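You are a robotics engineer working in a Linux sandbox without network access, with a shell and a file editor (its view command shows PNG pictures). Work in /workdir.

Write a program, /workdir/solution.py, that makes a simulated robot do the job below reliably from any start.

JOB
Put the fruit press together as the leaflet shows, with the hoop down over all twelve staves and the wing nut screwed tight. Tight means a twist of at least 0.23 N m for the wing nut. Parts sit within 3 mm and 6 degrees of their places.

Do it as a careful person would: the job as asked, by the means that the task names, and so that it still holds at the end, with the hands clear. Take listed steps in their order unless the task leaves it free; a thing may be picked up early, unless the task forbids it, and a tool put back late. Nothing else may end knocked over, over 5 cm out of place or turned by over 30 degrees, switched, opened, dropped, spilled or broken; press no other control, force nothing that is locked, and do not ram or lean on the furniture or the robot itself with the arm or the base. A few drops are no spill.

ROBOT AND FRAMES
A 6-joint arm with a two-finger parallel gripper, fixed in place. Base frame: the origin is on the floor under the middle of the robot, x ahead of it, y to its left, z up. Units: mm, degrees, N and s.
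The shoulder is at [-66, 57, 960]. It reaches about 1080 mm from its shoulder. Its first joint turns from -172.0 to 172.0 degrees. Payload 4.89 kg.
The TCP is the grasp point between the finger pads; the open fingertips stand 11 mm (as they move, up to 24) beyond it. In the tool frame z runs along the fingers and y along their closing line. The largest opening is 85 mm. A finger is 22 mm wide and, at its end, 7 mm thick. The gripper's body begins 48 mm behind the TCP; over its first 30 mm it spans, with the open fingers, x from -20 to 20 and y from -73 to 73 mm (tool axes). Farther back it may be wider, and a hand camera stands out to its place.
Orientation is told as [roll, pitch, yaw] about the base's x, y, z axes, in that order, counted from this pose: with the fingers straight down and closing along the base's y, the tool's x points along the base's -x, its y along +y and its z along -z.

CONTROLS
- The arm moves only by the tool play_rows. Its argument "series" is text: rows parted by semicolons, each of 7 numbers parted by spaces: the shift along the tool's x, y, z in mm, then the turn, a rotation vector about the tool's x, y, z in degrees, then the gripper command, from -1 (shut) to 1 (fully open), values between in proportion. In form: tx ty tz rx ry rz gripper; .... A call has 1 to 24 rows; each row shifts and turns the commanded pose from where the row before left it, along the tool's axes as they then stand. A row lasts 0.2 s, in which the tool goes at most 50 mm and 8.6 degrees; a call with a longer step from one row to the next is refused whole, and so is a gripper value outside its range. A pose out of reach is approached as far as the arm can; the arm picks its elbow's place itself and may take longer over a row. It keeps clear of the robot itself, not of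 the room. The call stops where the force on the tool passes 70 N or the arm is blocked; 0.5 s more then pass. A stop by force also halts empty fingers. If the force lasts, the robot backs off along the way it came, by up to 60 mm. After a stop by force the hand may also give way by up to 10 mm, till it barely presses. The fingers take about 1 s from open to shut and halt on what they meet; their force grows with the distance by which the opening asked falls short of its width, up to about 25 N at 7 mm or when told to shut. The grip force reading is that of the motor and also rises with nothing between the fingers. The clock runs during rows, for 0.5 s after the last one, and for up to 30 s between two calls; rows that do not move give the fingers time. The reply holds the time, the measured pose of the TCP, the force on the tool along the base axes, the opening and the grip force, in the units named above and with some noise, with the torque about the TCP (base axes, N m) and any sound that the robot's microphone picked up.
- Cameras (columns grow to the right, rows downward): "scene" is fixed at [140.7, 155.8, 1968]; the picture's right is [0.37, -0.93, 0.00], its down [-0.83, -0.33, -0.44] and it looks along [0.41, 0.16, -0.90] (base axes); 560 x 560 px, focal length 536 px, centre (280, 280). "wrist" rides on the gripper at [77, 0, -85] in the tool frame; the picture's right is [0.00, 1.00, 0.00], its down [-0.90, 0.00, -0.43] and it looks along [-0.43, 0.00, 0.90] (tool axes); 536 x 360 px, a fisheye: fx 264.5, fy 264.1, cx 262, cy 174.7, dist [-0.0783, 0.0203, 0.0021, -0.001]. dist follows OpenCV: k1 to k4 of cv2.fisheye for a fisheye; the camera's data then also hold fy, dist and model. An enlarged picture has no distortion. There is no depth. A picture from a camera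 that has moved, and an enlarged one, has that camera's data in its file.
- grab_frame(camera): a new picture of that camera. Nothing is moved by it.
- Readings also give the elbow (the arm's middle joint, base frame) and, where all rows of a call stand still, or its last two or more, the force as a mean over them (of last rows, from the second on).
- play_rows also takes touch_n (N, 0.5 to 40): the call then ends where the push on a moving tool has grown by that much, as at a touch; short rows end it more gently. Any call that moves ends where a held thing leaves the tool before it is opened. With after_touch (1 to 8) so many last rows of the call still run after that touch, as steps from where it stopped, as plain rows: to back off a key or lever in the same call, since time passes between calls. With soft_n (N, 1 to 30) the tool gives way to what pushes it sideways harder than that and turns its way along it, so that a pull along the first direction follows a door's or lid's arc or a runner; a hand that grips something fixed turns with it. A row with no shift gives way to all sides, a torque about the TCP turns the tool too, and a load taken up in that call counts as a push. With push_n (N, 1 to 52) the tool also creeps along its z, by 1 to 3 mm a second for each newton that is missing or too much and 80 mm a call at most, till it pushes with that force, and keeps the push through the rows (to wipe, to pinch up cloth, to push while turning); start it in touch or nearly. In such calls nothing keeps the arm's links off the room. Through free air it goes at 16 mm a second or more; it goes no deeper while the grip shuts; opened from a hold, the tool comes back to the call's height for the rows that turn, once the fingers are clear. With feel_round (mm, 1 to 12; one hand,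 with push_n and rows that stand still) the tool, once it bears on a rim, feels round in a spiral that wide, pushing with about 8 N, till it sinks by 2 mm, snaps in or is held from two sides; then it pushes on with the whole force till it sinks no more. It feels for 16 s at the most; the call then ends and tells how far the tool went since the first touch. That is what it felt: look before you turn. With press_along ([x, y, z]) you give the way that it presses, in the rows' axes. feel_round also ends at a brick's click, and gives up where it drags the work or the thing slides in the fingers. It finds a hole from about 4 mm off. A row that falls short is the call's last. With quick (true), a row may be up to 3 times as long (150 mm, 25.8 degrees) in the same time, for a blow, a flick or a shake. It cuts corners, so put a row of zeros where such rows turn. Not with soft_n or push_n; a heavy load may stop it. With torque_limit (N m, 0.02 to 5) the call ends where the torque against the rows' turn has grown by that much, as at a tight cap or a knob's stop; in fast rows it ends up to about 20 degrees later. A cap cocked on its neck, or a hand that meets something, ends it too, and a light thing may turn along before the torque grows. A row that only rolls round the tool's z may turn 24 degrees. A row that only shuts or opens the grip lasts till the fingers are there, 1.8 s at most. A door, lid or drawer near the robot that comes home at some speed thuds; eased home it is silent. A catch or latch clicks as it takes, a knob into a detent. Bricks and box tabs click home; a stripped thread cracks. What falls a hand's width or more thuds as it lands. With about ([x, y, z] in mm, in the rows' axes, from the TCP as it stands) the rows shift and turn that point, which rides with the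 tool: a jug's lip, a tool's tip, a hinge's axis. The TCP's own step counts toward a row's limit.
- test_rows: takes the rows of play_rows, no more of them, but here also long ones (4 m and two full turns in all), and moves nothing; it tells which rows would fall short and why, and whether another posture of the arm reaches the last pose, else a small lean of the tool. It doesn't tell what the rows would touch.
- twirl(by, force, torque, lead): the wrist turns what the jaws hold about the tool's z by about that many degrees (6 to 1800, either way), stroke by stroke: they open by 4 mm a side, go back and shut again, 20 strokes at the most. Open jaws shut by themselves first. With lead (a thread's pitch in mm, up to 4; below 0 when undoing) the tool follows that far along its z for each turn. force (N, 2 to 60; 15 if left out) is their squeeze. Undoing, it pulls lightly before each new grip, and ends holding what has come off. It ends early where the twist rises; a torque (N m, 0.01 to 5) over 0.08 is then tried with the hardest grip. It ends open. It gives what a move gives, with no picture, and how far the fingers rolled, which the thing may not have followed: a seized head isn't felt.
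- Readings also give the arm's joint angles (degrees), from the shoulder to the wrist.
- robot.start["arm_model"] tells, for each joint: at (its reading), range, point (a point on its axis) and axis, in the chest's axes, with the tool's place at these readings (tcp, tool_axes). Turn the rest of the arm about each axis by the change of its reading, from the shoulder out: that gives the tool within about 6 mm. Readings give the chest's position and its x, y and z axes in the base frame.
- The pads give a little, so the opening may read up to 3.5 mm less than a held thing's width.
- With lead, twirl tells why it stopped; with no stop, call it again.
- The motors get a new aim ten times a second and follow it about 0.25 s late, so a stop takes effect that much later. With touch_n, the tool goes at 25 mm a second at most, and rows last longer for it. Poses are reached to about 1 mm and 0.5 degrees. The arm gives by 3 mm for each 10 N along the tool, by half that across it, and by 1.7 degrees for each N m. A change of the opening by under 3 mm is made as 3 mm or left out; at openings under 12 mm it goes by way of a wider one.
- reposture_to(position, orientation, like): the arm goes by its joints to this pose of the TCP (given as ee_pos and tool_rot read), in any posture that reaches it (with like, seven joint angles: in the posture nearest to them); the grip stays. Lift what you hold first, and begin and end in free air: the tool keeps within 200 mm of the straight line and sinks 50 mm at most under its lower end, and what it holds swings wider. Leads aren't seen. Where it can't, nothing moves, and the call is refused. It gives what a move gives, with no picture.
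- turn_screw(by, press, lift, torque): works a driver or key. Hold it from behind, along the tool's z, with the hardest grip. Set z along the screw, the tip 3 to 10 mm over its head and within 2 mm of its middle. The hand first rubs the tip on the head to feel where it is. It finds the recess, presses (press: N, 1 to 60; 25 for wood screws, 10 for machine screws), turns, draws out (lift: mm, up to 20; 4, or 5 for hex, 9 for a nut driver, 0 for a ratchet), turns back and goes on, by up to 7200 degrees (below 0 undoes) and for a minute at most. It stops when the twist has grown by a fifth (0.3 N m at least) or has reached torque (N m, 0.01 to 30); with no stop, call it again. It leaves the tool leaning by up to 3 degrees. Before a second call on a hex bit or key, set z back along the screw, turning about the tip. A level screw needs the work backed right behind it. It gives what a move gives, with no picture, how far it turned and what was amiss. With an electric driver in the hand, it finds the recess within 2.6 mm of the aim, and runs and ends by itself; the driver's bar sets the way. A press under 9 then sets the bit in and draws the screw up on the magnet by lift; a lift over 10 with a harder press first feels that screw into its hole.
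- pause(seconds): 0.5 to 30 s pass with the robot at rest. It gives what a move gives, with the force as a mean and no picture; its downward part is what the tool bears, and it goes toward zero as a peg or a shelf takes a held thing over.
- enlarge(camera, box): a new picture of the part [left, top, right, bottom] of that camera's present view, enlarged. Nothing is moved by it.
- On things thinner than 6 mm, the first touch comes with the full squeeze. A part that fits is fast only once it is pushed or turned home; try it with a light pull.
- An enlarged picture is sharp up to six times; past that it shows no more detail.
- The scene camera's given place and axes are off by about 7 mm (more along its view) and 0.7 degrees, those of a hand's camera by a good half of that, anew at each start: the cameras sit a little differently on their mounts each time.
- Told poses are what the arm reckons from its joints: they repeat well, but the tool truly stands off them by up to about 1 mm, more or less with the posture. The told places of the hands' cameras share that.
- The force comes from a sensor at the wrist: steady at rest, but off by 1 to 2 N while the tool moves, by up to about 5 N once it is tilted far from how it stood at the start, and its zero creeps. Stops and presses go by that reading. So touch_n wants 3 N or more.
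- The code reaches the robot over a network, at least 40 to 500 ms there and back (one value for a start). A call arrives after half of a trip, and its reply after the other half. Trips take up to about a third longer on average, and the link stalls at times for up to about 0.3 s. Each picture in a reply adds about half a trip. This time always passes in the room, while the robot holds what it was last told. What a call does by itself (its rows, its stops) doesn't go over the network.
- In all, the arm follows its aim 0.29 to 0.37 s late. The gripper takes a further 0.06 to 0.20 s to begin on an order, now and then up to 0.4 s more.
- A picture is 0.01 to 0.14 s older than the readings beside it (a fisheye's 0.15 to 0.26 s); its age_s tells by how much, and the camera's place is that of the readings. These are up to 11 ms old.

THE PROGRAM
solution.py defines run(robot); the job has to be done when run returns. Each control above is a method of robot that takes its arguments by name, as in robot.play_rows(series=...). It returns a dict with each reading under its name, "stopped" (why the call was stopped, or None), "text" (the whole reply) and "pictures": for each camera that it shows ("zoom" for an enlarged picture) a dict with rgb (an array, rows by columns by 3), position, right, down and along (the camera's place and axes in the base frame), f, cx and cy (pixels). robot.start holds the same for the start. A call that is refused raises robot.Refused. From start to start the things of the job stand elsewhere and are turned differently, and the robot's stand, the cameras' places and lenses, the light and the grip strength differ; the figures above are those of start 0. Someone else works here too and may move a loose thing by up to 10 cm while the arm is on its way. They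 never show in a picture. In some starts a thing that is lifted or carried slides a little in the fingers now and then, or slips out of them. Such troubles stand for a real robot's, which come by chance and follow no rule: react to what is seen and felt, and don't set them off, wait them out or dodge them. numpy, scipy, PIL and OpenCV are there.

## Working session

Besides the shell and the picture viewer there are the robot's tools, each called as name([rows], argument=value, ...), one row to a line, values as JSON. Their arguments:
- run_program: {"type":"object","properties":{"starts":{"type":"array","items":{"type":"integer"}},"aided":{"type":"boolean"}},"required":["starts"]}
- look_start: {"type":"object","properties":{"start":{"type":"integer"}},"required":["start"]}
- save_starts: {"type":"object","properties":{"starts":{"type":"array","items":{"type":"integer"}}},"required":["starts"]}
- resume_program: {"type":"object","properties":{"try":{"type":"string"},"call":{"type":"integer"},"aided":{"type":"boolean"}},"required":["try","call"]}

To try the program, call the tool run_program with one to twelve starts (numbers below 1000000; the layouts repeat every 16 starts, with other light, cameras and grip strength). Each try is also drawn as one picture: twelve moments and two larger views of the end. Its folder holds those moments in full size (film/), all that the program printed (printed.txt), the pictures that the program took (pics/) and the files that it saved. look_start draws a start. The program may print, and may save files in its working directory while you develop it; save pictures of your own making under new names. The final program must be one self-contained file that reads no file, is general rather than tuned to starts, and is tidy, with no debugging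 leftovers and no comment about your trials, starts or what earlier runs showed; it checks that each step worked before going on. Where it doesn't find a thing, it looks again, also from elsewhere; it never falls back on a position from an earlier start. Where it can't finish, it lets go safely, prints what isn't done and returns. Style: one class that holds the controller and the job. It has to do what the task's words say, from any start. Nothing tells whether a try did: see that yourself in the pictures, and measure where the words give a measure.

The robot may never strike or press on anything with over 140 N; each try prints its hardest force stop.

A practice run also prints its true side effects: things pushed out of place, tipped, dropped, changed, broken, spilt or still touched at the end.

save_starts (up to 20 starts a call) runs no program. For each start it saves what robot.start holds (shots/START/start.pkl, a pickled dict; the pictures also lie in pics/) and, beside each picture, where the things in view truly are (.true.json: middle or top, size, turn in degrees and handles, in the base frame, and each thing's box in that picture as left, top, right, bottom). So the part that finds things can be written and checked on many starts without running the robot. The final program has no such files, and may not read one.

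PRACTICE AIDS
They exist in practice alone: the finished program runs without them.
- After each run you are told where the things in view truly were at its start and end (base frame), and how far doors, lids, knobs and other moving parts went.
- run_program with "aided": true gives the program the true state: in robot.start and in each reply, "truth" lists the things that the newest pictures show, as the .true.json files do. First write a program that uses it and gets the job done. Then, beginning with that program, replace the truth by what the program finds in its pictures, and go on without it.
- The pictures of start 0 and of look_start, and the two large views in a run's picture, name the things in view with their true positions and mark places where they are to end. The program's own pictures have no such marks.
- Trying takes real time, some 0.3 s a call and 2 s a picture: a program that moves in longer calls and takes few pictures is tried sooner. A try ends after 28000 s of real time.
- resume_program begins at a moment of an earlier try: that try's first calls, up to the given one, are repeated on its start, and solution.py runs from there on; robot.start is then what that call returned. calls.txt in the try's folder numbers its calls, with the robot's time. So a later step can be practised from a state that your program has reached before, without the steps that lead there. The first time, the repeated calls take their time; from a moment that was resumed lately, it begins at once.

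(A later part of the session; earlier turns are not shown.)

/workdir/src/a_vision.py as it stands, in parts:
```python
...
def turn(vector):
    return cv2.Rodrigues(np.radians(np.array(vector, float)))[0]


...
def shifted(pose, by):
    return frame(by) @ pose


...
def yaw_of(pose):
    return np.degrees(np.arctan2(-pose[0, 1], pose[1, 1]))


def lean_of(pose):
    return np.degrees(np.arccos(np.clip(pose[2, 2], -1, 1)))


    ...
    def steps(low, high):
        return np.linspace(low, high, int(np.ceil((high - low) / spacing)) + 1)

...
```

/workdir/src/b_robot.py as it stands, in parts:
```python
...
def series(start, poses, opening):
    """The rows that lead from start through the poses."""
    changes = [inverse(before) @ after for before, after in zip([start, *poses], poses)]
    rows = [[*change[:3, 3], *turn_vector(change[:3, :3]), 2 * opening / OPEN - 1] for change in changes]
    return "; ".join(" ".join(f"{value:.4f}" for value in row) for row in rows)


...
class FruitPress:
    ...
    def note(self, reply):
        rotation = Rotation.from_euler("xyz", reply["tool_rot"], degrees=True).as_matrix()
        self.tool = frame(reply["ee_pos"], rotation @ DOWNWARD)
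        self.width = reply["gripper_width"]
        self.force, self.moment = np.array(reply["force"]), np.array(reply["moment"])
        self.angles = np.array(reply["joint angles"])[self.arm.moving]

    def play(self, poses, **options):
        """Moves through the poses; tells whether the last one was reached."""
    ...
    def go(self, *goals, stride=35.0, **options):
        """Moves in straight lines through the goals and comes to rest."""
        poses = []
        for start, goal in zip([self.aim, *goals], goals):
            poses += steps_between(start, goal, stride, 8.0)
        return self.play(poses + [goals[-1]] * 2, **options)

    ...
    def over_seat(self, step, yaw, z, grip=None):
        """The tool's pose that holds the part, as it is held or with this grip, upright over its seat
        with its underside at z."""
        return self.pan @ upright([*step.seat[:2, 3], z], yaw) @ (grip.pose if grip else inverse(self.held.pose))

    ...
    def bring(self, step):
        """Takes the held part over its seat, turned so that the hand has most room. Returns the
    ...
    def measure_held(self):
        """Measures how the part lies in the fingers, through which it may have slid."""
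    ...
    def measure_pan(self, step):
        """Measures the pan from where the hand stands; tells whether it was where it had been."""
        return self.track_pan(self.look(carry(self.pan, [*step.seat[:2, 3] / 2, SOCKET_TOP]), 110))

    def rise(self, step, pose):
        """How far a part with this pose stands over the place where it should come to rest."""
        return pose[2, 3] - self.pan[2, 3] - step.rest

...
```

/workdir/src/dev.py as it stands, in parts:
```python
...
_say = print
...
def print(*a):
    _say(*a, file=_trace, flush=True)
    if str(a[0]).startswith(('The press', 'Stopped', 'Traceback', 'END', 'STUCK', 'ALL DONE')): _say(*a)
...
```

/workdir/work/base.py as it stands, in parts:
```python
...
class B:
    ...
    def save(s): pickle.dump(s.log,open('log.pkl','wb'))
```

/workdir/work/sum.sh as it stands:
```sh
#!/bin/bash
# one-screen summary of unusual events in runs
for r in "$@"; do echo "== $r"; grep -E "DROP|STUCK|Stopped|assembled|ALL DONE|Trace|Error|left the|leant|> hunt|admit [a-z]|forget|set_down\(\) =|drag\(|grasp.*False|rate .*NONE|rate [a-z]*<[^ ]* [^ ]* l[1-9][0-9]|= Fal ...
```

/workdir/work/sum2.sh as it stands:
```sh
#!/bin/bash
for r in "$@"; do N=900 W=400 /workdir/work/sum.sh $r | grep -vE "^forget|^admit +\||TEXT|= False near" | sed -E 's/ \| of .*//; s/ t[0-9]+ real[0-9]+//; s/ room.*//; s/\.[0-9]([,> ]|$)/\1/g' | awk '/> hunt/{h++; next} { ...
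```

```bash
cd /workdir && cat work/inject.py work/main_b.py; for s in 400 407 410 411; do echo "=== $s"; N=40 W=150 work/sum2.sh 030_start$s | tail -22; done
```

```text
# deliberate drops during the carry, to practise the recovery
def inject(d, chance, last):
    rng = np.random.default_rng(int(abs(d.tool[0,3]*100)) + SEED)
    bring = d.bring; done = set()
    def dropping(st):
        if st.name not in done and rng.random() < chance.get(st.kind, 0):
            done.add(st.name)
            bodies, seat = d.bodies()[len(d.seated) + 1:], st.seat[2, 3]
            yaws = yaw_of(st.seat) + np.array([0, 180]) if st.kind == 'stave' else np.arange(0, 360, 30)
            yaws = sorted(yaws, key=lambda yaw: d.awkwardness(d.over_seat(st, yaw, st.entry + 20), d.over_seat(st, yaw, seat), d.held.grip.opening, bodies, d.level))
            way = d.route(d.over_seat(st, yaws[0], SPINDLE_TOP + 25))
            if way:
                poses = []
                for a, b in zip([d.aim, *way], way): poses += steps_between(a, b, 40, 8)
                k = int(rng.integers(0, len(poses)))
                first = max(k - 6, 0)
                if first: d.play(poses[:first])
                tail = poses[k + 1:k + 3] or [poses[k]] * 2
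                opening = d.held.grip.opening
                text = series(d.aim, poses[first:k + 1], 0) + '; ' + series(poses[k], tail, opening)
                d.held = None; d.opening = opening
                r = d.robot.play_rows(series=text); d.note(r); d.aim = d.tool if r['stopped'] else tail[-1]
                print(f'#{d.robot.n} DROP', st.name, k, len(poses), short(d.tool), r.get('heard'))
                raise Slipped
        done.add(st.name)
        return bring(st)
    d.bring = dropping
    state = d.state
    d.state = lambda: {k: v for k, v in state().items() if not callable(v)}
    hunt = d.hunt
    def hunting(place):
        hunt(place)
        T = [t for t in d.robot.last.get('truth') or [] if t['tilt'] > 3 or 'stave' not in t['name'] or min(abs(t['centre'][2] - 962), abs(t['centre'][2] - 994)) > 2]
        print('   TRUTH', [(t['name'].split()[-1], t['centre'], t['tilt']) for t in T if t['tilt'] > 3 or ('stave' in t['name']) or d.steps[len(d.seated)].kind in t['name']])
    d.hunt = hunting
    if d.pan is None:
        d.find_pan(); d.survey()
    try:
        for st in d.steps[len(d.seated):last]: d.fit_in(st)
        print('ALL DONE')
    except Stuck as e: print('STUCK', e)
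    d.withdraw()
SEED=2
MAIN = lambda d: inject(d, {'strainer': 0.35, 'ram': 0.5, 'hoop': 0.5, 'block': 0.4, 'washer': 0.7, 'nut': 0.8}, 20)
=== 400
== 030_start400
#51 DROP strainer disc 5 15 <521,120,1170 y-11 l37> thud
#62 locate(strainer disc) = None
(1 hunts) admit strainer<502,87,909 y0 l0>s0.50
#481 DROP block 2 11 12 <621,256,1163 y25 l9> thud
#519 DROP washer 0 22 <487,695,1055 y44 l0> None
#530 locate(washer) = None
(1 hunts) admit washer<501,717,898 y-0 l0>s0.67
#577 DROP wing nut 8 14 <634,288,1173 y13 l21> None
#588 locate(wing nut) = None
(10 hunts) admit nut<660,411,920 y43 l86>s0.55
#715 rate nut<660,411,920 y43 l86>s0.55 NONE
(25 hunts) STUCK no nut was found
END real 5165.863380908966 sim 2854 calls 1035 pics 280 min j1 -46
=== 407
== 030_start407
#74 DROP strainer disc 11 26 <395,56,1176 y-93 l28> thud
#85 locate(strainer disc) = None
(1 hunts) admit strainer<376,41,918 y-0 l18>s0.47
#97 rate strainer<376,41,918 y-0 l18>s0.47 n7 cost 13 w24 o44 <374,40,951 y106 l21>
#496 DROP hoop 3 14 <473,-9,1178 y4 l0> thud
#507 locate(hoop) = None
(1 hunts) admit hoop<474,-93,908 y-0 l0>s0.66
#620 DROP washer 12 13 <427,181,1164 y18 l0> None
#637 DROP wing nut 14 22 <447,225,1172 y31 l0> None
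#648 locate(wing nut) = None
(7 hunts) #740 refind_pan() = view189
(18 hunts) STUCK no nut was found
END real 4493.206840515137 sim 2686 calls 972 pics 262 min j1 -41
=== 410
== 030_start410
#52 DROP strainer disc 3 15 <368,72,1166 y-53 l39> thud
#63 locate(strainer disc) = None
(1 hunts) admit strainer<368,43,909 y0 l0>s0.52
(1 hunts) admit block<414,68,908 y-0 l0>s0.64
#481 DROP block 1 3 13 <417,103,1162 y53 l23> thud
#492 locate(block 1) = None
(1 hunts) admit block<389,69,909 y-0 l0>s0.65
#539 DROP block 2 7 14 <485,177,1164 y17 l9> thud
#550 locate(block 2) = None
(1 hunts) admit block<518,143,898 y-0 l0>s0.56
#587 rate block<442,671,903 y-0 l12>s0.37 n50 cost 10 w54 o70 <442,680,926 y90 l2>
#619 DROP washer 11 18 <406,280,1172 y7 l6> thud, thud
#630 locate(washer) = None
(28 hunts) STUCK no washer was found
END real 2380.4455733299255 sim 1967 calls 993 pics 266 min j1 -65
=== 411
(1 hunts) admit block<443,343,1051 y0 l1>s0.78
#716 locate(block 3) = None
(1 hunts) admit block<442,344,1051 y-0 l1>s0.83
#754 locate(block 3) = None
(1 hunts) admit block<443,344,1051 y-0 l0>s0.89
#793 locate(block 3) = None
(1 hunts) admit block<602,186,908 y-0 l0>s0.60
#840 DROP washer 19 22 <439,344,1165 y14 l9> None
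#851 locate(washer) = None
(3 hunts) admit washer<393,281,999 y30 l90>s0.45
#889 rate washer<393,281,999 y30 l90>s0.45 n6 cost 1280 w40 o56 <413,297,1011 y30 l46>
(1 hunts) admit washer<308,384,887 y-1 l78>s0.51
#902 rate washer<308,384,887 y-1 l78>s0.51 n3 cost 1991 w40 o56 <334,386,898 y-178 l43>
(16 hunts) admit washer<433,263,996 y59 l89>s0.48
#1105 rate washer<433,263,996 y59 l89>s0.48 n10 cost 1287 w40 o56 <448,285,1005 y59 l56>
(21 hunts) admit washer<476,363,1064 y36 l89>s0.43
#1372 rate washer<476,363,1064 y36 l89>s0.43 n5 cost 252 w40 o56 <456,352,1079 y35 l33>
#1380 grasp(washer<476,363,1064 y36 l89>s0.43,ns) = False w55
(11 hunts) admit washer<499,435,935 y37 l75>s0.43
#1520 rate washer<499,435,935 y37 l75>s0.43 n16 cost 1245 w40 o56 <495,415,953 y51 l30>
(43 hunts) STUCK no washer was found
END real 4927.474406719208 sim 4624 calls 2070 pics 591 min j1 -64
```

```bash
cd /workdir && ls runs/030_start400 runs/030_start400/film | head -60; for s in 400 407 410 411; do echo == $s; grep -iE "side eff|dropped|pushed|floor" runs/030_start$s/*.txt | head -5; done; cat work/sv2.py
```

```text
runs/030_start400:
calls.txt
film
film.png
log.pkl
pics
printed.txt
solution.py
state_0039.pkl
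state_0049.pkl
state_0082.pkl
state_0094.pkl
state_0104.pkl
state_0116.pkl
state_0126.pkl
state_0138.pkl
state_0148.pkl
state_0167.pkl
state_0177.pkl
state_0201.pkl
state_0211.pkl
state_0224.pkl
state_0234.pkl
state_0247.pkl
state_0257.pkl
state_0270.pkl
state_0280.pkl
state_0310.pkl
state_0320.pkl
state_0332.pkl
state_0342.pkl
state_0354.pkl
state_0364.pkl
state_0376.pkl
state_0386.pkl
state_0399.pkl
state_0409.pkl
state_0422.pkl
state_0432.pkl
state_0444.pkl
state_0455.pkl
state_0468.pkl
state_0478.pkl
state_0485.pkl
state_0495.pkl
state_0507.pkl
state_0517.pkl
state_0552.pkl
state_0564.pkl
state_0574.pkl
trace.txt

runs/030_start400/film:
00_0s.png
01_51s.png
02_128s.png
03_260s.png
04_405s.png
05_629s.png
06_873s.png
== 400
== 407
== 410
== 411
"""sv2.py COLS SIZE run:call|run:vN ... : pictures (first one at or after a call) with what the program believed next"""
from ov import *
ims=[]; cache={}
for a in sys.argv[3:]:
    run,c=a.split(':'); L=cache.setdefault(run,None) or load(run); cache[run]=L
    raw=c.endswith('r'); c=c.rstrip('r')
    i=int(c[1:]) if c[0]=='v' else next(k for k,l in enumerate(L) if l['call']>=int(c))
    l=L[i]; v=view(l); n=L[min(i+1,len(L)-1)]
    items=[] if raw else [(k,p) for k,p in n['loose'] if lean_of(p)>2]
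    if l['held'] and n['held'] and not raw: items+=[(n['held'][0],l['tool']@n['held'][1])]
    im=cv2.resize(overlay(v,items,1.5),(int(sys.argv[2]),)*2,interpolation=cv2.INTER_AREA); cv2.putText(im,f"{run[-3:]} v{i} #{l['call']}",(5,18),0,.6,(0,0,255),2); ims.append(im)
mont(ims,'/workdir/work/v.png',int(sys.argv[1]))
```

```bash
cd /workdir && ls runs/030_start400/film; python - <<'E'
from PIL import Image
import glob
ims=[]
for s in (400,407,410,411):
    fs=sorted(glob.glob(f'runs/030_start{s}/film/*'))
    print(s, fs[-3:], Image.open(fs[-1]).size, Image.open(f'runs/030_start{s}/film.png').size)
    ims.append(Image.open(f'runs/030_start{s}/film.png'))
E
```

```text
00_0s.png
01_51s.png
02_128s.png
03_260s.png
04_405s.png
05_629s.png
06_873s.png
07_1078s.png
08_1358s.png
09_1929s.png
10_2412s.png
11_2854s.png
400 ['runs/030_start400/film/09_1929s.png', 'runs/030_start400/film/10_2412s.png', 'runs/030_start400/film/11_2854s.png'] (640, 400) (1280, 1000)
407 ['runs/030_start407/film/09_1759s.png', 'runs/030_start407/film/10_2180s.png', 'runs/030_start407/film/11_2687s.png'] (640, 400) (1280, 1000)
410 ['runs/030_start410/film/09_1415s.png', 'runs/030_start410/film/10_1660s.png', 'runs/030_start410/film/11_1968s.png'] (640, 400) (1280, 1000)
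411 ['runs/030_start411/film/09_3467s.png', 'runs/030_start411/film/10_4051s.png', 'runs/030_start411/film/11_4624s.png'] (640, 400) (1280, 1000)
```

```bash
cd /workdir && python - <<'E'
from PIL import Image
W=Image.new('RGB',(1280,1600))
for i,s in enumerate((400,407,410,411)):
    im=Image.open(f'runs/030_start{s}/film.png')
    W.paste(im.crop((0,600,1280,1000)),(0,400*i))
W.save('work/v.png')
E
```

```text
(no output)
```

View /workdir/work/v.png

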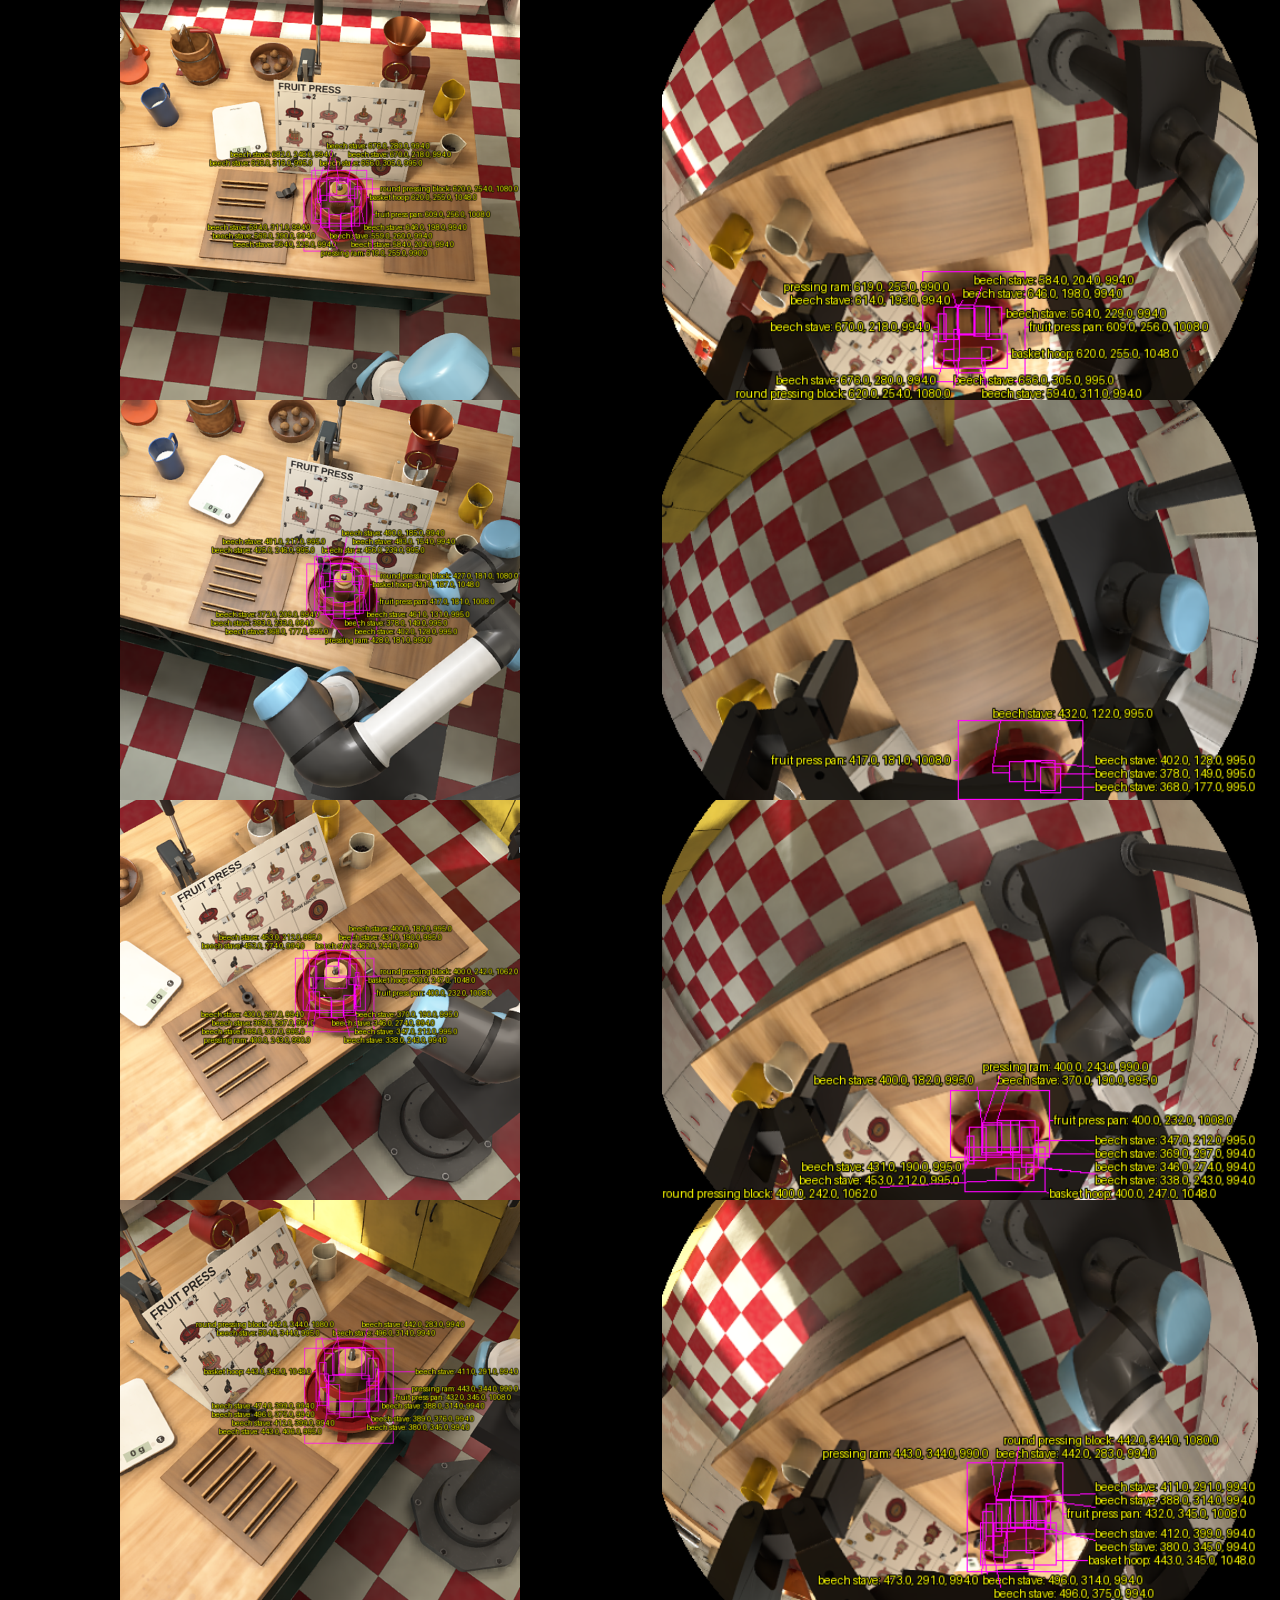

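```bash
cd /workdir/work && python sv2.py 4 400 030_start400:712r 030_start400:706r 030_start407:648r 030_start407:655r 030_start410:630r 030_start410:634r 030_start410:637r 030_start410:640r 030_start411:843r 030_start411:855r 030_start411:858r 030_start411:861r
```

```text
(no output)
```

View /workdir/work/v.png

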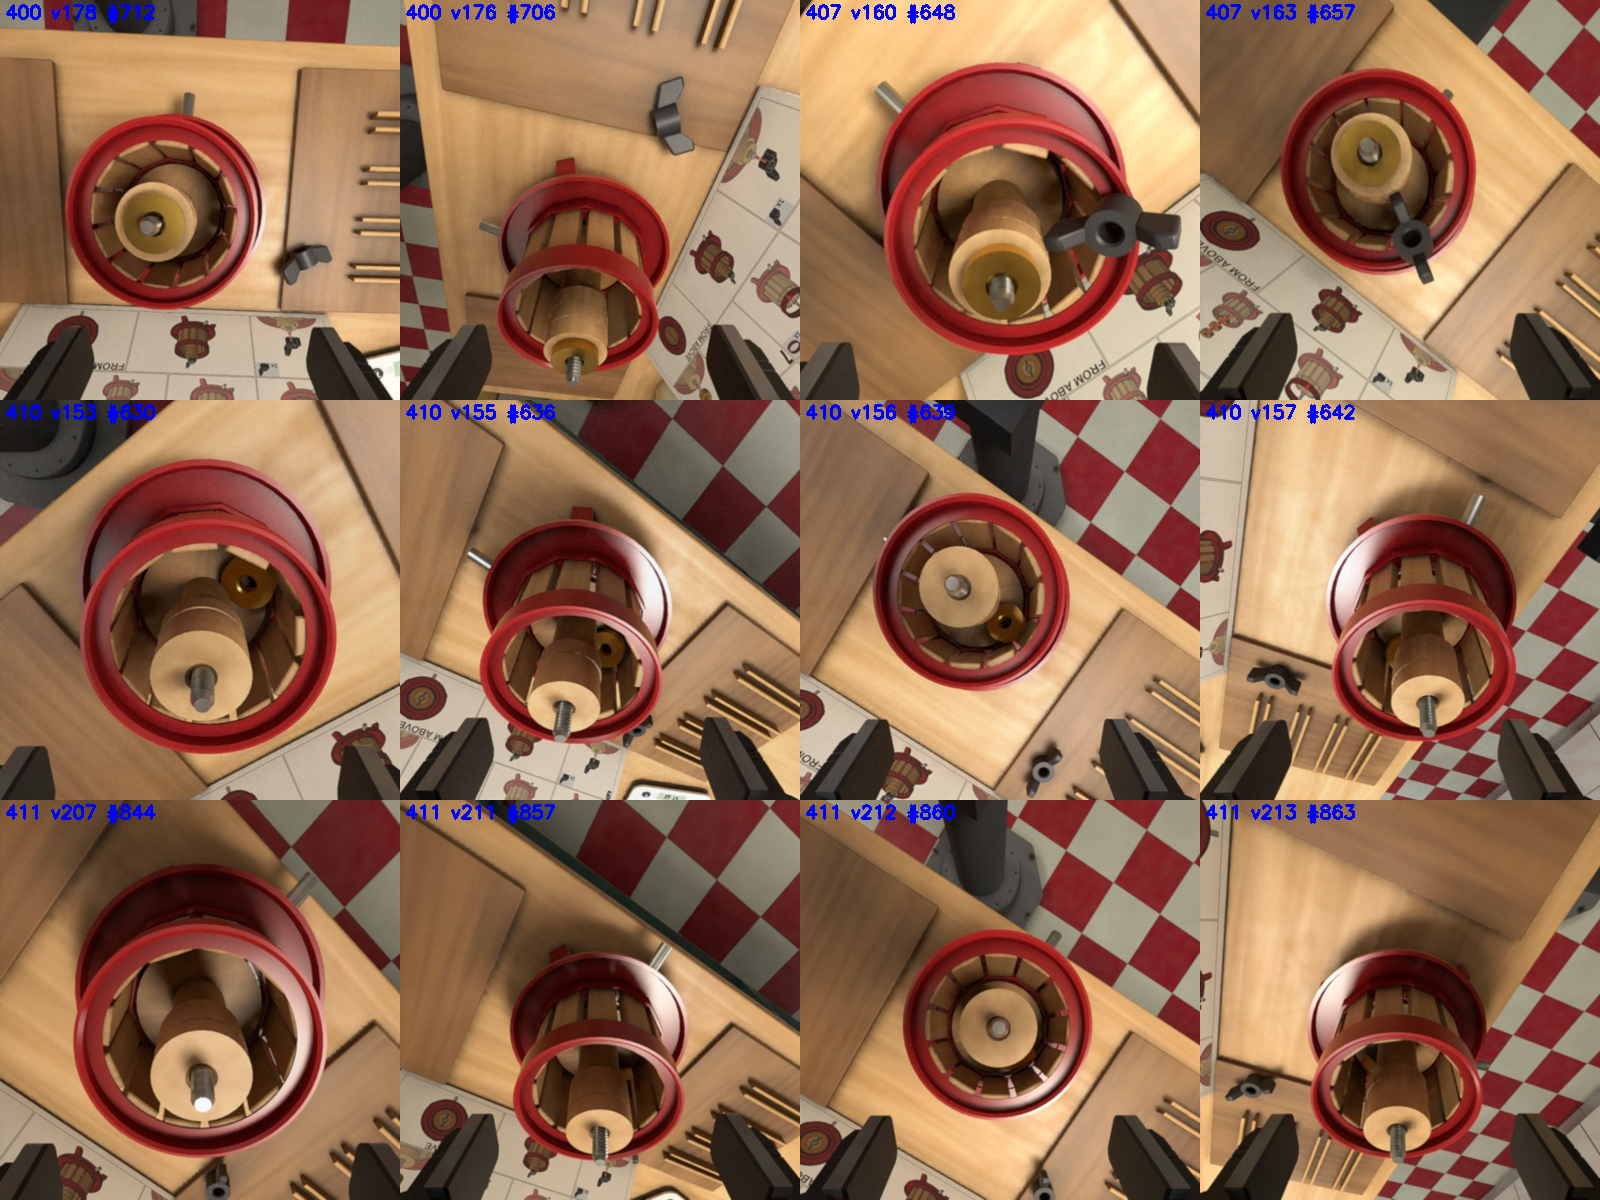

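```bash
cd /workdir && cat work/probes.py | head -40; grep -E "lower\(stave" runs/030_start404/trace.txt | sed -E 's/^ +//' | head -30 | cut -c1-100; grep -B3 -A3 -m2 "lower(stave 4" runs/030_start404/trace.txt | cut -c1-260; cat work/main_c.py | head -40
```

```text
import re,glob,sys,collections
tot=collections.Counter()
for d in sorted(sum([glob.glob(f'/workdir/runs/{p}*') for p in sys.argv[1:]],[])):
    import os
    f=d+'/trace.txt' if os.path.exists(d+'/trace.txt') else d+'/printed.txt'
    n=0;out=[];mv=[]
    for l in open(f):
        m=re.search(r'lower\(stave (\d+),([-0-9.]+),\[([-0-9]+),([-0-9]+)\]\) = (T|F)',l)
        if m:
            tot[(m[3],m[4],m[5])]+=1; n+=m[5]=='T'
            if m[5]=='T' and (m[3],m[4])!=('0','0'): out.append(f"s{m[1]}:{m[3]},{m[4]}")
    print(d[-12:],n,' '.join(out))
for k in sorted(tot): print(k,tot[k],end='; ')
#160 lower(stave 1,180.00,[-0.5 -0.2]) = False gap18.6
#166 lower(stave 1,180.00,[-1.8 -0.2]) = False gap19.7
#172 lower(stave 1,180.00,[-0.5 -0.2]) = False gap18.3
#178 lower(stave 1,180.00,[ 0.8 -0.2]) = False gap20.1
#184 lower(stave 1,180.00,[-0.5 -1.5]) = True gap1.6
#206 lower(stave 2,-150.00,[-0.5 -0.6]) = False gap18.6
#212 lower(stave 2,-150.00,[-1.8 -0.6]) = True gap1.7
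#234 lower(stave 3,-120.00,[-0.8 -0.6]) = True gap1.1
#256 lower(stave 4,-90.00,[-0.8 -0.6]) = False gap18.8
#262 lower(stave 4,-90.00,[-2.1 -0.6]) = False gap21.2
#268 lower(stave 4,-90.00,[-0.8 -0.6]) = False gap19.3
#274 lower(stave 4,-90.00,[ 0.5 -0.6]) = False gap18.7
#280 lower(stave 4,-90.00,[-0.8 -1.9]) = False gap20.1
#286 lower(stave 4,-90.00,[-0.8  0.8]) = False gap18.9
#292 lower(stave 4,-90.00,[-3.5 -0.6]) = False gap21.2
#298 lower(stave 4,-90.00,[ 1.8 -0.6]) = False gap19.0
#304 lower(stave 4,-90.00,[-0.8 -0.6]) = False gap18.6
#310 lower(stave 4,-90.00,[-4.8 -0.6]) = False gap21.0
#316 lower(stave 4,-90.00,[ 3.1 -0.6]) = False gap19.8
#340 lower(stave 4,-90.00,[-0.8 -0.6]) = False gap20.7
#346 lower(stave 4,-90.00,[-2.1 -0.6]) = False gap20.5
#352 lower(stave 4,-90.00,[-0.8 -0.6]) = False gap18.2
#358 lower(stave 4,-90.00,[ 0.5 -0.6]) = False gap18.2
#364 lower(stave 4,-90.00,[-0.8 -1.9]) = False gap19.6
#370 lower(stave 4,-90.00,[-0.8  0.8]) = False gap19.0
#376 lower(stave 4,-90.00,[-3.5 -0.6]) = False gap20.7
#382 lower(stave 4,-90.00,[ 1.8 -0.6]) = False gap18.9
#388 lower(stave 4,-90.00,[-0.8 -0.6]) = False gap19.2
#394 lower(stave 4,-90.00,[-4.8 -0.6]) = False gap21.2
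#400 lower(stave 4,-90.00,[ 3.1 -0.6]) = False gap18.4
    #253 measure_held() = None s[0.76,0.44,0.46,0.46,0.40] moved<0.6,0.6,1.3 y0.5 l0.4>[ 0.2 -0.3  0.5] w9.9
    #254 track_pan(view67) = True  pan<457.4,333.0,898.2 y-177.9 l0.0> s[0.58]
      #256 t505 play{'touch_n': 5} n16 ok=False <518.6,329.4,1064.0 y91.6 l24.7> err[-0.8  0.8 33.8][ 0.2  0.1 -0.1] F[-1.2  0.   0.6] M[0.06 -0.19 -0.07] w9.9
    #256 lower(stave 4,-90.00,[-0.8 -0.6]) = False gap18.8
    #258 bring(stave 4) = -90.00
    #259 measure_held() = None s[0.76,0.46,0.47,0.45,0.37] moved<-0.1,0.1,-0.1 y-0.0 l0.1>[ 0.1  0.  -0. ] w9.9
    #260 track_pan(view69) = True  pan<457.6,332.9,898.2 y-177.9 l0.0> s[0.58]
      #262 t518 play{'touch_n': 5} n16 ok=False <519.4,327.2,1066.5 y91.6 l24.5> err[-0.2 -0.  36.2][-0.1 -0.1 -0. ] F[-0.4 -0.5  0.8] M[0.02 -0.10 -0.02] w9.9
    #262 lower(stave 4,-90.00,[-2.1 -0.6]) = False gap21.2
    #264 bring(stave 4) = -90.00
    #265 measure_held() = None s[0.78,0.52,0.53,0.40,0.27] moved<-0.0,-0.0,-0.0 y-0.0 l0.1>[-0.1 -0.  -0. ] w9.9
    #266 track_pan(view71) = True  pan<457.6,332.8,898.1 y-177.9 l0.0> s[0.58]
def MAIN(d):
    import re
    R = d.robot.r
    for j3 in (100, 125):
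        line = []
        for j1 in range(-60, 101, 10):
            poses = [chain(d.arm, np.array([j1, j2, j3, j3 + j2 - 0.0, 90, 0]))[2] for j2 in [5, *range(-8, -72, -3)]]
            mid = chain(d.arm, (d.angles + np.array([j1, 5, j3, j3 + 5, 90, 0])) / 2)[2]
            text = R.test_rows(series=series(d.aim, [mid] + poses, OPEN))['text']
            m = re.search(r'would fall short: row (\d+).*?\(row \d+: ([^;]*);', text)
            line.append((j1, [99, 5, *range(-8, -72, -3)][int(m.group(1)) - 1], m.group(2)[-8:]) if m else (j1, None))
        _say(j3, line, lean_of(poses[0]))
```

```bash
cd /workdir && ls runs/030_start404/state_02* && cat work/build.py && cat > work/main_d.py <<'E'
def MAIN(d):
    st = d.steps[len(d.seated)]
    def gap(): return d.rise(st, d.tool @ d.held.pose)
    for off in [(x, y) for y in (-1.5, 0, 1.2, 2.5) for x in (-3, -1, 0.5, 2, 3.5)]:
        yaw = d.bring(st); d.measure_held(); d.measure_pan(st)
        aside = turn([0, 0, yaw_of(d.aim)])[:, :2] @ off
        at = lambda z: shifted(d.over_seat(st, yaw, z), aside)
        d.go(at(st.entry + 12), at(st.entry + 4), touch_n=6)
        line = [off]
        ok = d.play([at(z) for z in np.arange(4, -7, -1.0) + st.entry], touch_n=5)
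        line += ['5N', round(gap(), 1)]
        if not ok:
            ok = d.play([at(z) for z in np.arange(0, -10, -1.0) + st.entry], touch_n=13)
            line += ['13N', round(gap(), 1)]
        if not ok and gap() > 15:
            r = d.robot.play_rows(series=series(d.aim, [d.aim] * 3, 0), push_n=8, feel_round=3, press_along=list(-d.aim[2, :3]))
            t0 = d.robot.t; d.note(r); d.aim = d.tool
            line += ['feel', round(gap(), 1), np.round(turn([0, 0, yaw_of(d.aim)]).T @ (d.tool[:3, 3] - at(0)[:3, 3]), 1)[:2], str(r['stopped'])[:150], {k: v for k, v in r.items() if 'fe' in k or 'touch' in k}]
        _say(*line)
        d.go(shifted(d.aim, [0, 0, 40]), stride=15)
E

```

```text
runs/030_start404/state_0200.pkl
runs/030_start404/state_0218.pkl
runs/030_start404/state_0228.pkl
runs/030_start404/state_0240.pkl
runs/030_start404/state_0250.pkl
"""build.py            -> final solution
   build.py dev [extra.py] [state.pkl] -> dev build"""
import sys,re
s=open('/workdir/src/a_vision.py').read()+open('/workdir/src/b_robot.py').read()
if len(sys.argv)>1:
    extra=''
    for a in sys.argv[2:]:
        if a.endswith('.py'): extra+=open(a).read()+'\n'
        elif a.endswith('.pkl'): extra+=f"RESUME = {open(a,'rb').read()!r}\nRESUME_CALL = {int(re.findall(r'state_(\d+)',a)[0])}\n"
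        else: extra+=a+'\n'
    s+=open('/workdir/src/dev.py').read().replace('#EXTRA#',extra)
open('/workdir/solution.py','w').write(s)
compile(s,'solution.py','exec')
```

```bash
cd /workdir && python work/build.py dev work/main_d.py runs/030_start404/state_0250.pkl && sed -n 248,253p runs/030_start404/calls.txt | cut -c1-120
```

```text
248 485.6 s play_rows
249 487.3 s play_rows
250 490.2 s play_rows
251 490.3 s test_rows
252 493.7 s play_rows
253 493.8 s enlarge
```

resume_program(try="030_start404", call=250)

```text
start 404: the program ran to its end; ended at 745 s after 92 calls; force stops 0; side effects: press stave is still touched; picture: runs/034_start404/film.png
truly, at the start (base frame, mm): fruit press pan middle [494.0, 303.0, 1008.0], turned -87.0 degrees; beech stave middle [415.0, 662.0, 962.0], turned -90.0 degrees; beech stave middle [415.0, 605.0, 962.0], turned -90.0 degrees; beech stave middle [415.0, 548.0, 962.0], turned -90.0 degrees; beech stave middle [475.0, 662.0, 962.0], turned -90.0 degrees; beech stave middle [475.0, 605.0, 962.0], turned -90.0 degrees; beech stave middle [475.0, 548.0, 962.0], turned -90.0 degrees; beech stave middle [535.0, 662.0, 962.0], turned -90.0 degrees; beech stave middle [535.0, 605.0, 962.0], turned -90.0 degrees; beech stave middle [535.0, 548.0, 962.0], turned -90.0 degrees; beech stave middle [595.0, 662.0, 962.0], turned -90.0 degrees; beech stave middle [595.0, 605.0, 962.0], turned -90.0 degrees; beech stave middle [595.0, 548.0, 962.0], turned -90.0 degrees; strainer disc middle [400.0, 111.0, 919.0], turned -161.0 degrees; pressing ram middle [384.0, -47.0, 955.0], turned -141.0 degrees; basket hoop middle [573.0, -21.0, 924.0], turned -90.0 degrees
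truly, at the end (base frame, mm): fruit press pan middle [445.0, 332.0, 1008.0], turned -88.0 degrees; beech stave middle [415.0, 662.0, 962.0], turned -90.0 degrees; beech stave middle [511.0, 303.0, 995.0], turned -117.0 degrees; beech stave middle [458.0, 270.0, 994.0], turned -178.0 degrees; beech stave middle [475.0, 605.0, 962.0], turned -90.0 degrees; beech stave middle [489.0, 279.0, 994.0], turned -148.0 degrees; beech stave middle [535.0, 605.0, 962.0], turned -90.0 degrees; beech stave middle [518.0, 332.0, 1096.0], turned -88.0 degrees; beech stave middle [595.0, 662.0, 962.0], turned -90.0 degrees; beech stave middle [595.0, 605.0, 962.0], turned -90.0 degrees; beech stave middle [595.0, 548.0, 962.0], turned -90.0 degrees; strainer disc middle [456.0, 333.0, 951.0], turned -80.0 degrees; pressing ram middle [455.0, 333.0, 990.0], turned -132.0 degrees; basket hoop middle [573.0, -21.0, 924.0], turned -90.0 degrees; round pressing block middle [615.0, 117.0, 919.0], turned -90.0 degrees; round pressing block middle [517.0, 109.0, 919.0], turned 96.0 degrees
(-3, -1.5) 5N 21.1 13N 21.3 feel 19.4 [2.  0.2] None {'the tool went since the first touch': [-0.1, 2.1, -1.7]}
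(-1, -1.5) 5N 20.3 13N 19.3 feel 1.2 [-1.3  1.5] stopped in row 3: it sank and bears again, or is held from two sides; the commanded pose is now the measured one {'the tool went since the first touch': [-2.0, -1.4, -18.3]}
(0.5, -1.5) 5N 18.9 13N 19.0 feel 1.2 [-0.7  1.7] stopped in row 3: it sank and bears again, or is held from two sides; the commanded pose is now the measured one {'the tool went since the first touch': [-1.9, -0.2, -17.9]}
(2, -1.5) 5N 20.0 13N 20.1 feel 1.2 [-2.   2.1] stopped in row 3: it sank and bears again, or is held from two sides; the commanded pose is now the measured one {'the tool went since the first touch': [-2.3, -2.4, -19.3]}
(3.5, -1.5) 5N 20.8 13N 20.5 feel 1.2 [-3.3  0.8] stopped in row 3: it sank and bears again, or is held from two sides; the commanded pose is now the measured one {'the tool went since the first touch': [-1.2, -2.9, -19.6]}
(-3, 0) 5N 21.2 13N 21.2 feel 20.2 [-2.3 -0.8] None {'the tool went since the first touch': [1.2, -1.6, -1.0]}
(-1, 0) 5N 20.9 13N 20.9 feel 19.5 [0.8 0.2] None {'the tool went since the first touch': [-0.5, 2.1, -1.2]}
(0.5, 0) 5N 12.1
(2, 0) 5N 12.3
(3.5, 0) 5N 15.9 13N 10.9
Traceback (most recent call last):
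  File "solution.py", line 1847, in run
    MAIN(d)
    ~~~~^^^
  File "solution.py", line 1820, in MAIN
    ok = d.play([at(z) for z in np.arange(4, -7, -1.0) + st.entry], touch_n=5)
  File "solution.py", line 1745, in play
    ok = super().play(poses, **o)
  File "solution.py", line 916, in play
    reply = self.robot.play_rows(series=series(self.aim, batch, self.opening), **options)
  File "solution.py", line 1730, in call
    r = getattr(s.r, name)(**kw); s.last = r; s.t = r.get('time', s.t)
Refused: row 1 steps farther than a row can; nothing moved

END real 457.5459475517273 sim 745.2 calls 342 pics 22 min j1 -53.9
```

```bash
cd /workdir && grep -E "play|stopped" runs/034_start404/trace.txt | sed -E 's/^ +//' | cut -c1-210 | sed -n '1,8p;22,40p'
```

```text
#257 t505 play{'touch_n': 5} n11 ok=False <519.4,326.6,1066.3 y91.9 l24.7> err[-1.  -0.   7.1][ 0.   0.  -0.4] F[-0.6  0.2 -0.2] M[0.00 -0.11 -0.03] w9.9
#258 t506 play{'touch_n': 13} n10 ok=False <520.4,326.1,1066.5 y92.4 l24.6> err[ 0.  -0.5 10.3][ 0.2 -0.1  0. ] F[-0.8  0.8  0.6] M[-0.10 -0.14 -0.05] w9.9
#266 t538 play{'touch_n': 5} n11 ok=False <520.2,328.4,1064.2 y91.2 l26.5> err[-0.1  0.3  6.3][-0.5 -0.1 -0.8] F[-1.2  1.1  1.1] M[-0.03 -0.09 -0.03] w9.9
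#267 t540 play{'touch_n': 13} n10 ok=False <520.4,328.3,1063.2 y92.3 l27.0> err[0.1 0.2 8.3][-0.1  0.4  0.2] F[-1.   0.3  0.5] M[-0.04 -0.11 -0.05] w9.9
#268 play_rows stopped=stopped in row 3: it sank and bears again, or is held from two sides; the commanded pose is now the measured one {'mean force': [-2.61, 1.33, 6.31], 'the tool went since the first touch':
#275 t563 play{'touch_n': 5} n11 ok=False <519.5,330.3,1062.7 y91.9 l25.5> err[-0.6  0.4  4.9][ 0.2 -0.   0. ] F[-1.3  0.6  0.4] M[-0.06 -0.04 -0.01] w9.9
#276 t566 play{'touch_n': 13} n10 ok=False <519.9,329.4,1062.7 y92.1 l25.7> err[-0.2 -0.5  7.9][0.1 0.2 0.3] F[-1.7  0.1  1.7] M[-0.05 0.08 0.00] w9.9
#277 play_rows stopped=stopped in row 3: it sank and bears again, or is held from two sides; the commanded pose is now the measured one {'mean force': [-3.49, 0.12, 5.51], 'the tool went since the first touch':
File "solution.py", line 1745, in play
ok = super().play(poses, **o)
File "solution.py", line 916, in play
reply = self.robot.play_rows(series=series(self.aim, batch, self.opening), **options)
```

```bash
cd /workdir && cat > work/main_d.py <<'E'
def MAIN(d):
    st = d.steps[len(d.seated)]
    def gap(): return d.rise(st, d.tool @ d.held.pose)
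    for off, wide, push in [((-3, -1.5), 6, 8), ((-1, 0), 6, 8), ((-3, 0), 6, 8), ((4, -2), 6, 8), ((1, 2.5), 6, 8), ((-2, 2.5), 6, 8), ((4.5, 2), 6, 8), ((-1, 0), 4, 5), ((-2, -2), 5, 5), ((4, 2.5), 5, 5), ((1, -3), 5, 8), ((-1.5, 1), 5, 8)]:
        yaw = d.bring(st); d.aim = d.tool; d.measure_held(); d.measure_pan(st)
        aside = turn([0, 0, yaw_of(d.aim)])[:, :2] @ off
        at = lambda z: shifted(d.over_seat(st, yaw, z), aside)
        line = [off, wide, push, 'lean', round(180 - lean_of(at(0)), 1)]
        ok = d.go(at(st.entry + 12), at(st.entry + 4), touch_n=6) and d.play([at(z) for z in np.arange(4, -7, -1.0) + st.entry], touch_n=5)
        line += ['5N', round(gap(), 1)]
        if not ok and gap() < 24:
            t0 = d.robot.t
            r = d.robot.play_rows(series=series(d.aim, [d.aim] * 3, 0), push_n=push, feel_round=wide, press_along=list(-d.aim[2, :3]))
            d.note(r); d.aim = d.tool
            line += ['feel', round(gap(), 1), np.round(turn([0, 0, yaw_of(d.aim)]).T @ (d.tool[:3, 3] - at(0)[:3, 3]), 1)[:2] + off, 't', round(d.robot.t - t0), str(r['stopped'])[18:50], d.force]
            if r['stopped'] is None and not hasattr(d, 'said'): d.said = _say(r['text'][-700:])
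        d.go(shifted(d.aim, [0, 0, 40]), stride=15)
        _say(*line, 'resid', d.tool[:3, 3] - d.aim[:3, 3])
E
python work/build.py dev work/main_d.py runs/030_start404/state_0250.pkl
```

```text
(no output)
```

resume_program(try="030_start404", call=250)

```text
start 404: the program ran to its end; ended at 780 s after 97 calls; force stops 0; side effects: press stave is still touched; picture: runs/035_start404/film.png
truly, at the start (base frame, mm): fruit press pan middle [494.0, 303.0, 1008.0], turned -87.0 degrees; beech stave middle [415.0, 662.0, 962.0], turned -90.0 degrees; beech stave middle [415.0, 605.0, 962.0], turned -90.0 degrees; beech stave middle [415.0, 548.0, 962.0], turned -90.0 degrees; beech stave middle [475.0, 662.0, 962.0], turned -90.0 degrees; beech stave middle [475.0, 605.0, 962.0], turned -90.0 degrees; beech stave middle [475.0, 548.0, 962.0], turned -90.0 degrees; beech stave middle [535.0, 662.0, 962.0], turned -90.0 degrees; beech stave middle [535.0, 605.0, 962.0], turned -90.0 degrees; beech stave middle [535.0, 548.0, 962.0], turned -90.0 degrees; beech stave middle [595.0, 662.0, 962.0], turned -90.0 degrees; beech stave middle [595.0, 605.0, 962.0], turned -90.0 degrees; beech stave middle [595.0, 548.0, 962.0], turned -90.0 degrees; strainer disc middle [400.0, 111.0, 919.0], turned -161.0 degrees; pressing ram middle [384.0, -47.0, 955.0], turned -141.0 degrees; basket hoop middle [573.0, -21.0, 924.0], turned -90.0 degrees
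truly, at the end (base frame, mm): fruit press pan middle [447.0, 331.0, 1008.0], turned -88.0 degrees; beech stave middle [415.0, 662.0, 962.0], turned -90.0 degrees; beech stave middle [513.0, 301.0, 995.0], turned -117.0 degrees; beech stave middle [460.0, 269.0, 994.0], turned -178.0 degrees; beech stave middle [475.0, 662.0, 962.0], turned -90.0 degrees; beech stave middle [491.0, 278.0, 994.0], turned -148.0 degrees; beech stave middle [535.0, 662.0, 962.0], turned -90.0 degrees; beech stave middle [519.0, 333.0, 1034.0], turned -89.0 degrees; beech stave middle [595.0, 605.0, 962.0], turned -90.0 degrees; beech stave middle [595.0, 548.0, 962.0], turned -90.0 degrees; strainer disc middle [458.0, 332.0, 951.0], turned -81.0 degrees; pressing ram middle [457.0, 331.0, 990.0], turned -133.0 degrees; basket hoop middle [573.0, -21.0, 924.0], turned -90.0 degrees; round pressing block middle [615.0, 117.0, 919.0], turned -90.0 degrees; round pressing block middle [517.0, 109.0, 919.0], turned 96.0 degrees; brass thrust washer middle [396.0, 468.0, 915.0], turned 158.0 degrees
(-3, -1.5) 6 8 lean 24.6 5N 21.2 feel 16.0 [0.8 2.5] t 17 it sank and bears again, or is h [ 0.6  1.  -0.5] resid [-0.1 -0.1 -0.2]
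(-1, 0) 6 8 lean 25.6 5N 20.0 feel 1.1 [-0.4  0.4] t 3 it sank and bears again, or is h [-1.  -0.1  0.9] resid [-0.3 -0.1 -0.4]
(-3, 0) 6 8 lean 25.5 5N 20.9 feel 0.1 [-0.3  1.9] t 13 it sank and bears again, or is h [-1.6 -0.2  0.8] resid [ 0.   0.2 -0.2]
(4, -2) 6 8 lean 26.3 5N 21.1 feel 0.7 [-0.5 -1. ] t 8 it sank and bears again, or is h [-2.1  1.   0.9] resid [-0.1 -0.3  0.3]
time: 624.9
ee_pos: [520.3, 326.2, 1042.9]
tool_rot: [-0.4, -25.3, 91.0]
force: [-0.6, -2.4, 6.4]
mean force: [-0.35, 0.6, 7.13]
moment: [-0.19, -0.11, -0.03]
gripper_width: 9.9
gripper_force: 29.9
joint angles: [10.7, 3.4, 0.0, 106.3, 114.6, 65.2, -79.1]
elbow: [83.0, 11.0, 1384.1]
joints allow a turn about the tool's z of: [250.0, -90.0]
the tool went since the first touch: [3.4, -3.1, -1.6]
chest position: [0.1, 0.1, 960.0]
chest axes: [[1.0, 0.0, 0.0001], [0.0, 1.0, 0.0001], [-0.0001, -0.0001, 1.0]]
(1, 2.5) 6 8 lean 25.8 5N 18.5 feel -0.4 [-3.2 -1.4] t 19  [-0.6 -2.4  6.4] resid [ 0.   0.8 -2.7]
(-2, 2.5) 6 8 lean 24.9 5N 19.0 feel 0.9 [-1.1  0.4] t 4 it sank and bears again, or is h [-0.1  0.9  0.9] resid [-0.1  0.  -0.4]
(4.5, 2) 6 8 lean 24.8 5N 21.0 feel 0.9 [0.6 0.4] t 6 it sank and bears again, or is h [-1.1  0.6  1. ] resid [ 0.1  0.  -0.6]
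(-1, 0) 4 5 lean 24.9 5N 19.6 feel 0.9 [-0.1  0.1] t 7 it sank and bears again, or is h [-0.8  0.1  0.6] resid [-0.2  0.   0.2]
(-2, -2) 5 5 lean 24.9 5N 20.3 feel 0.9 [-0.9 -0.4] t 7 it sank and bears again, or is h [-0.7  0.   0.5] resid [ 0.  -0.3  0.3]
(4, 2.5) 5 5 lean 24.6 5N 20.9 feel 1.1 [1.5 1.1] t 7 it sank and bears again, or is h [-1.1  0.4  0.8] resid [ 0.1  0.  -0.7]
(1, -3) 5 8 lean 24.9 5N 20.8 feel 0.7 [0.9 0.1] t 8 it sank and bears again, or is h [-0.9  0.6  1.7] resid [-0.2  0.1  0. ]
(-1.5, 1) 5 8 lean 26.0 5N 20.5 feel 0.7 [1.2 2.3] t 10 it sank and bears again, or is h [-0.8  0.8  0.7] resid [ 0.2 -0.2 -0.6]
END real 516.4474167823792 sim 780.1 calls 347 pics 24 min j1 -53.9
```

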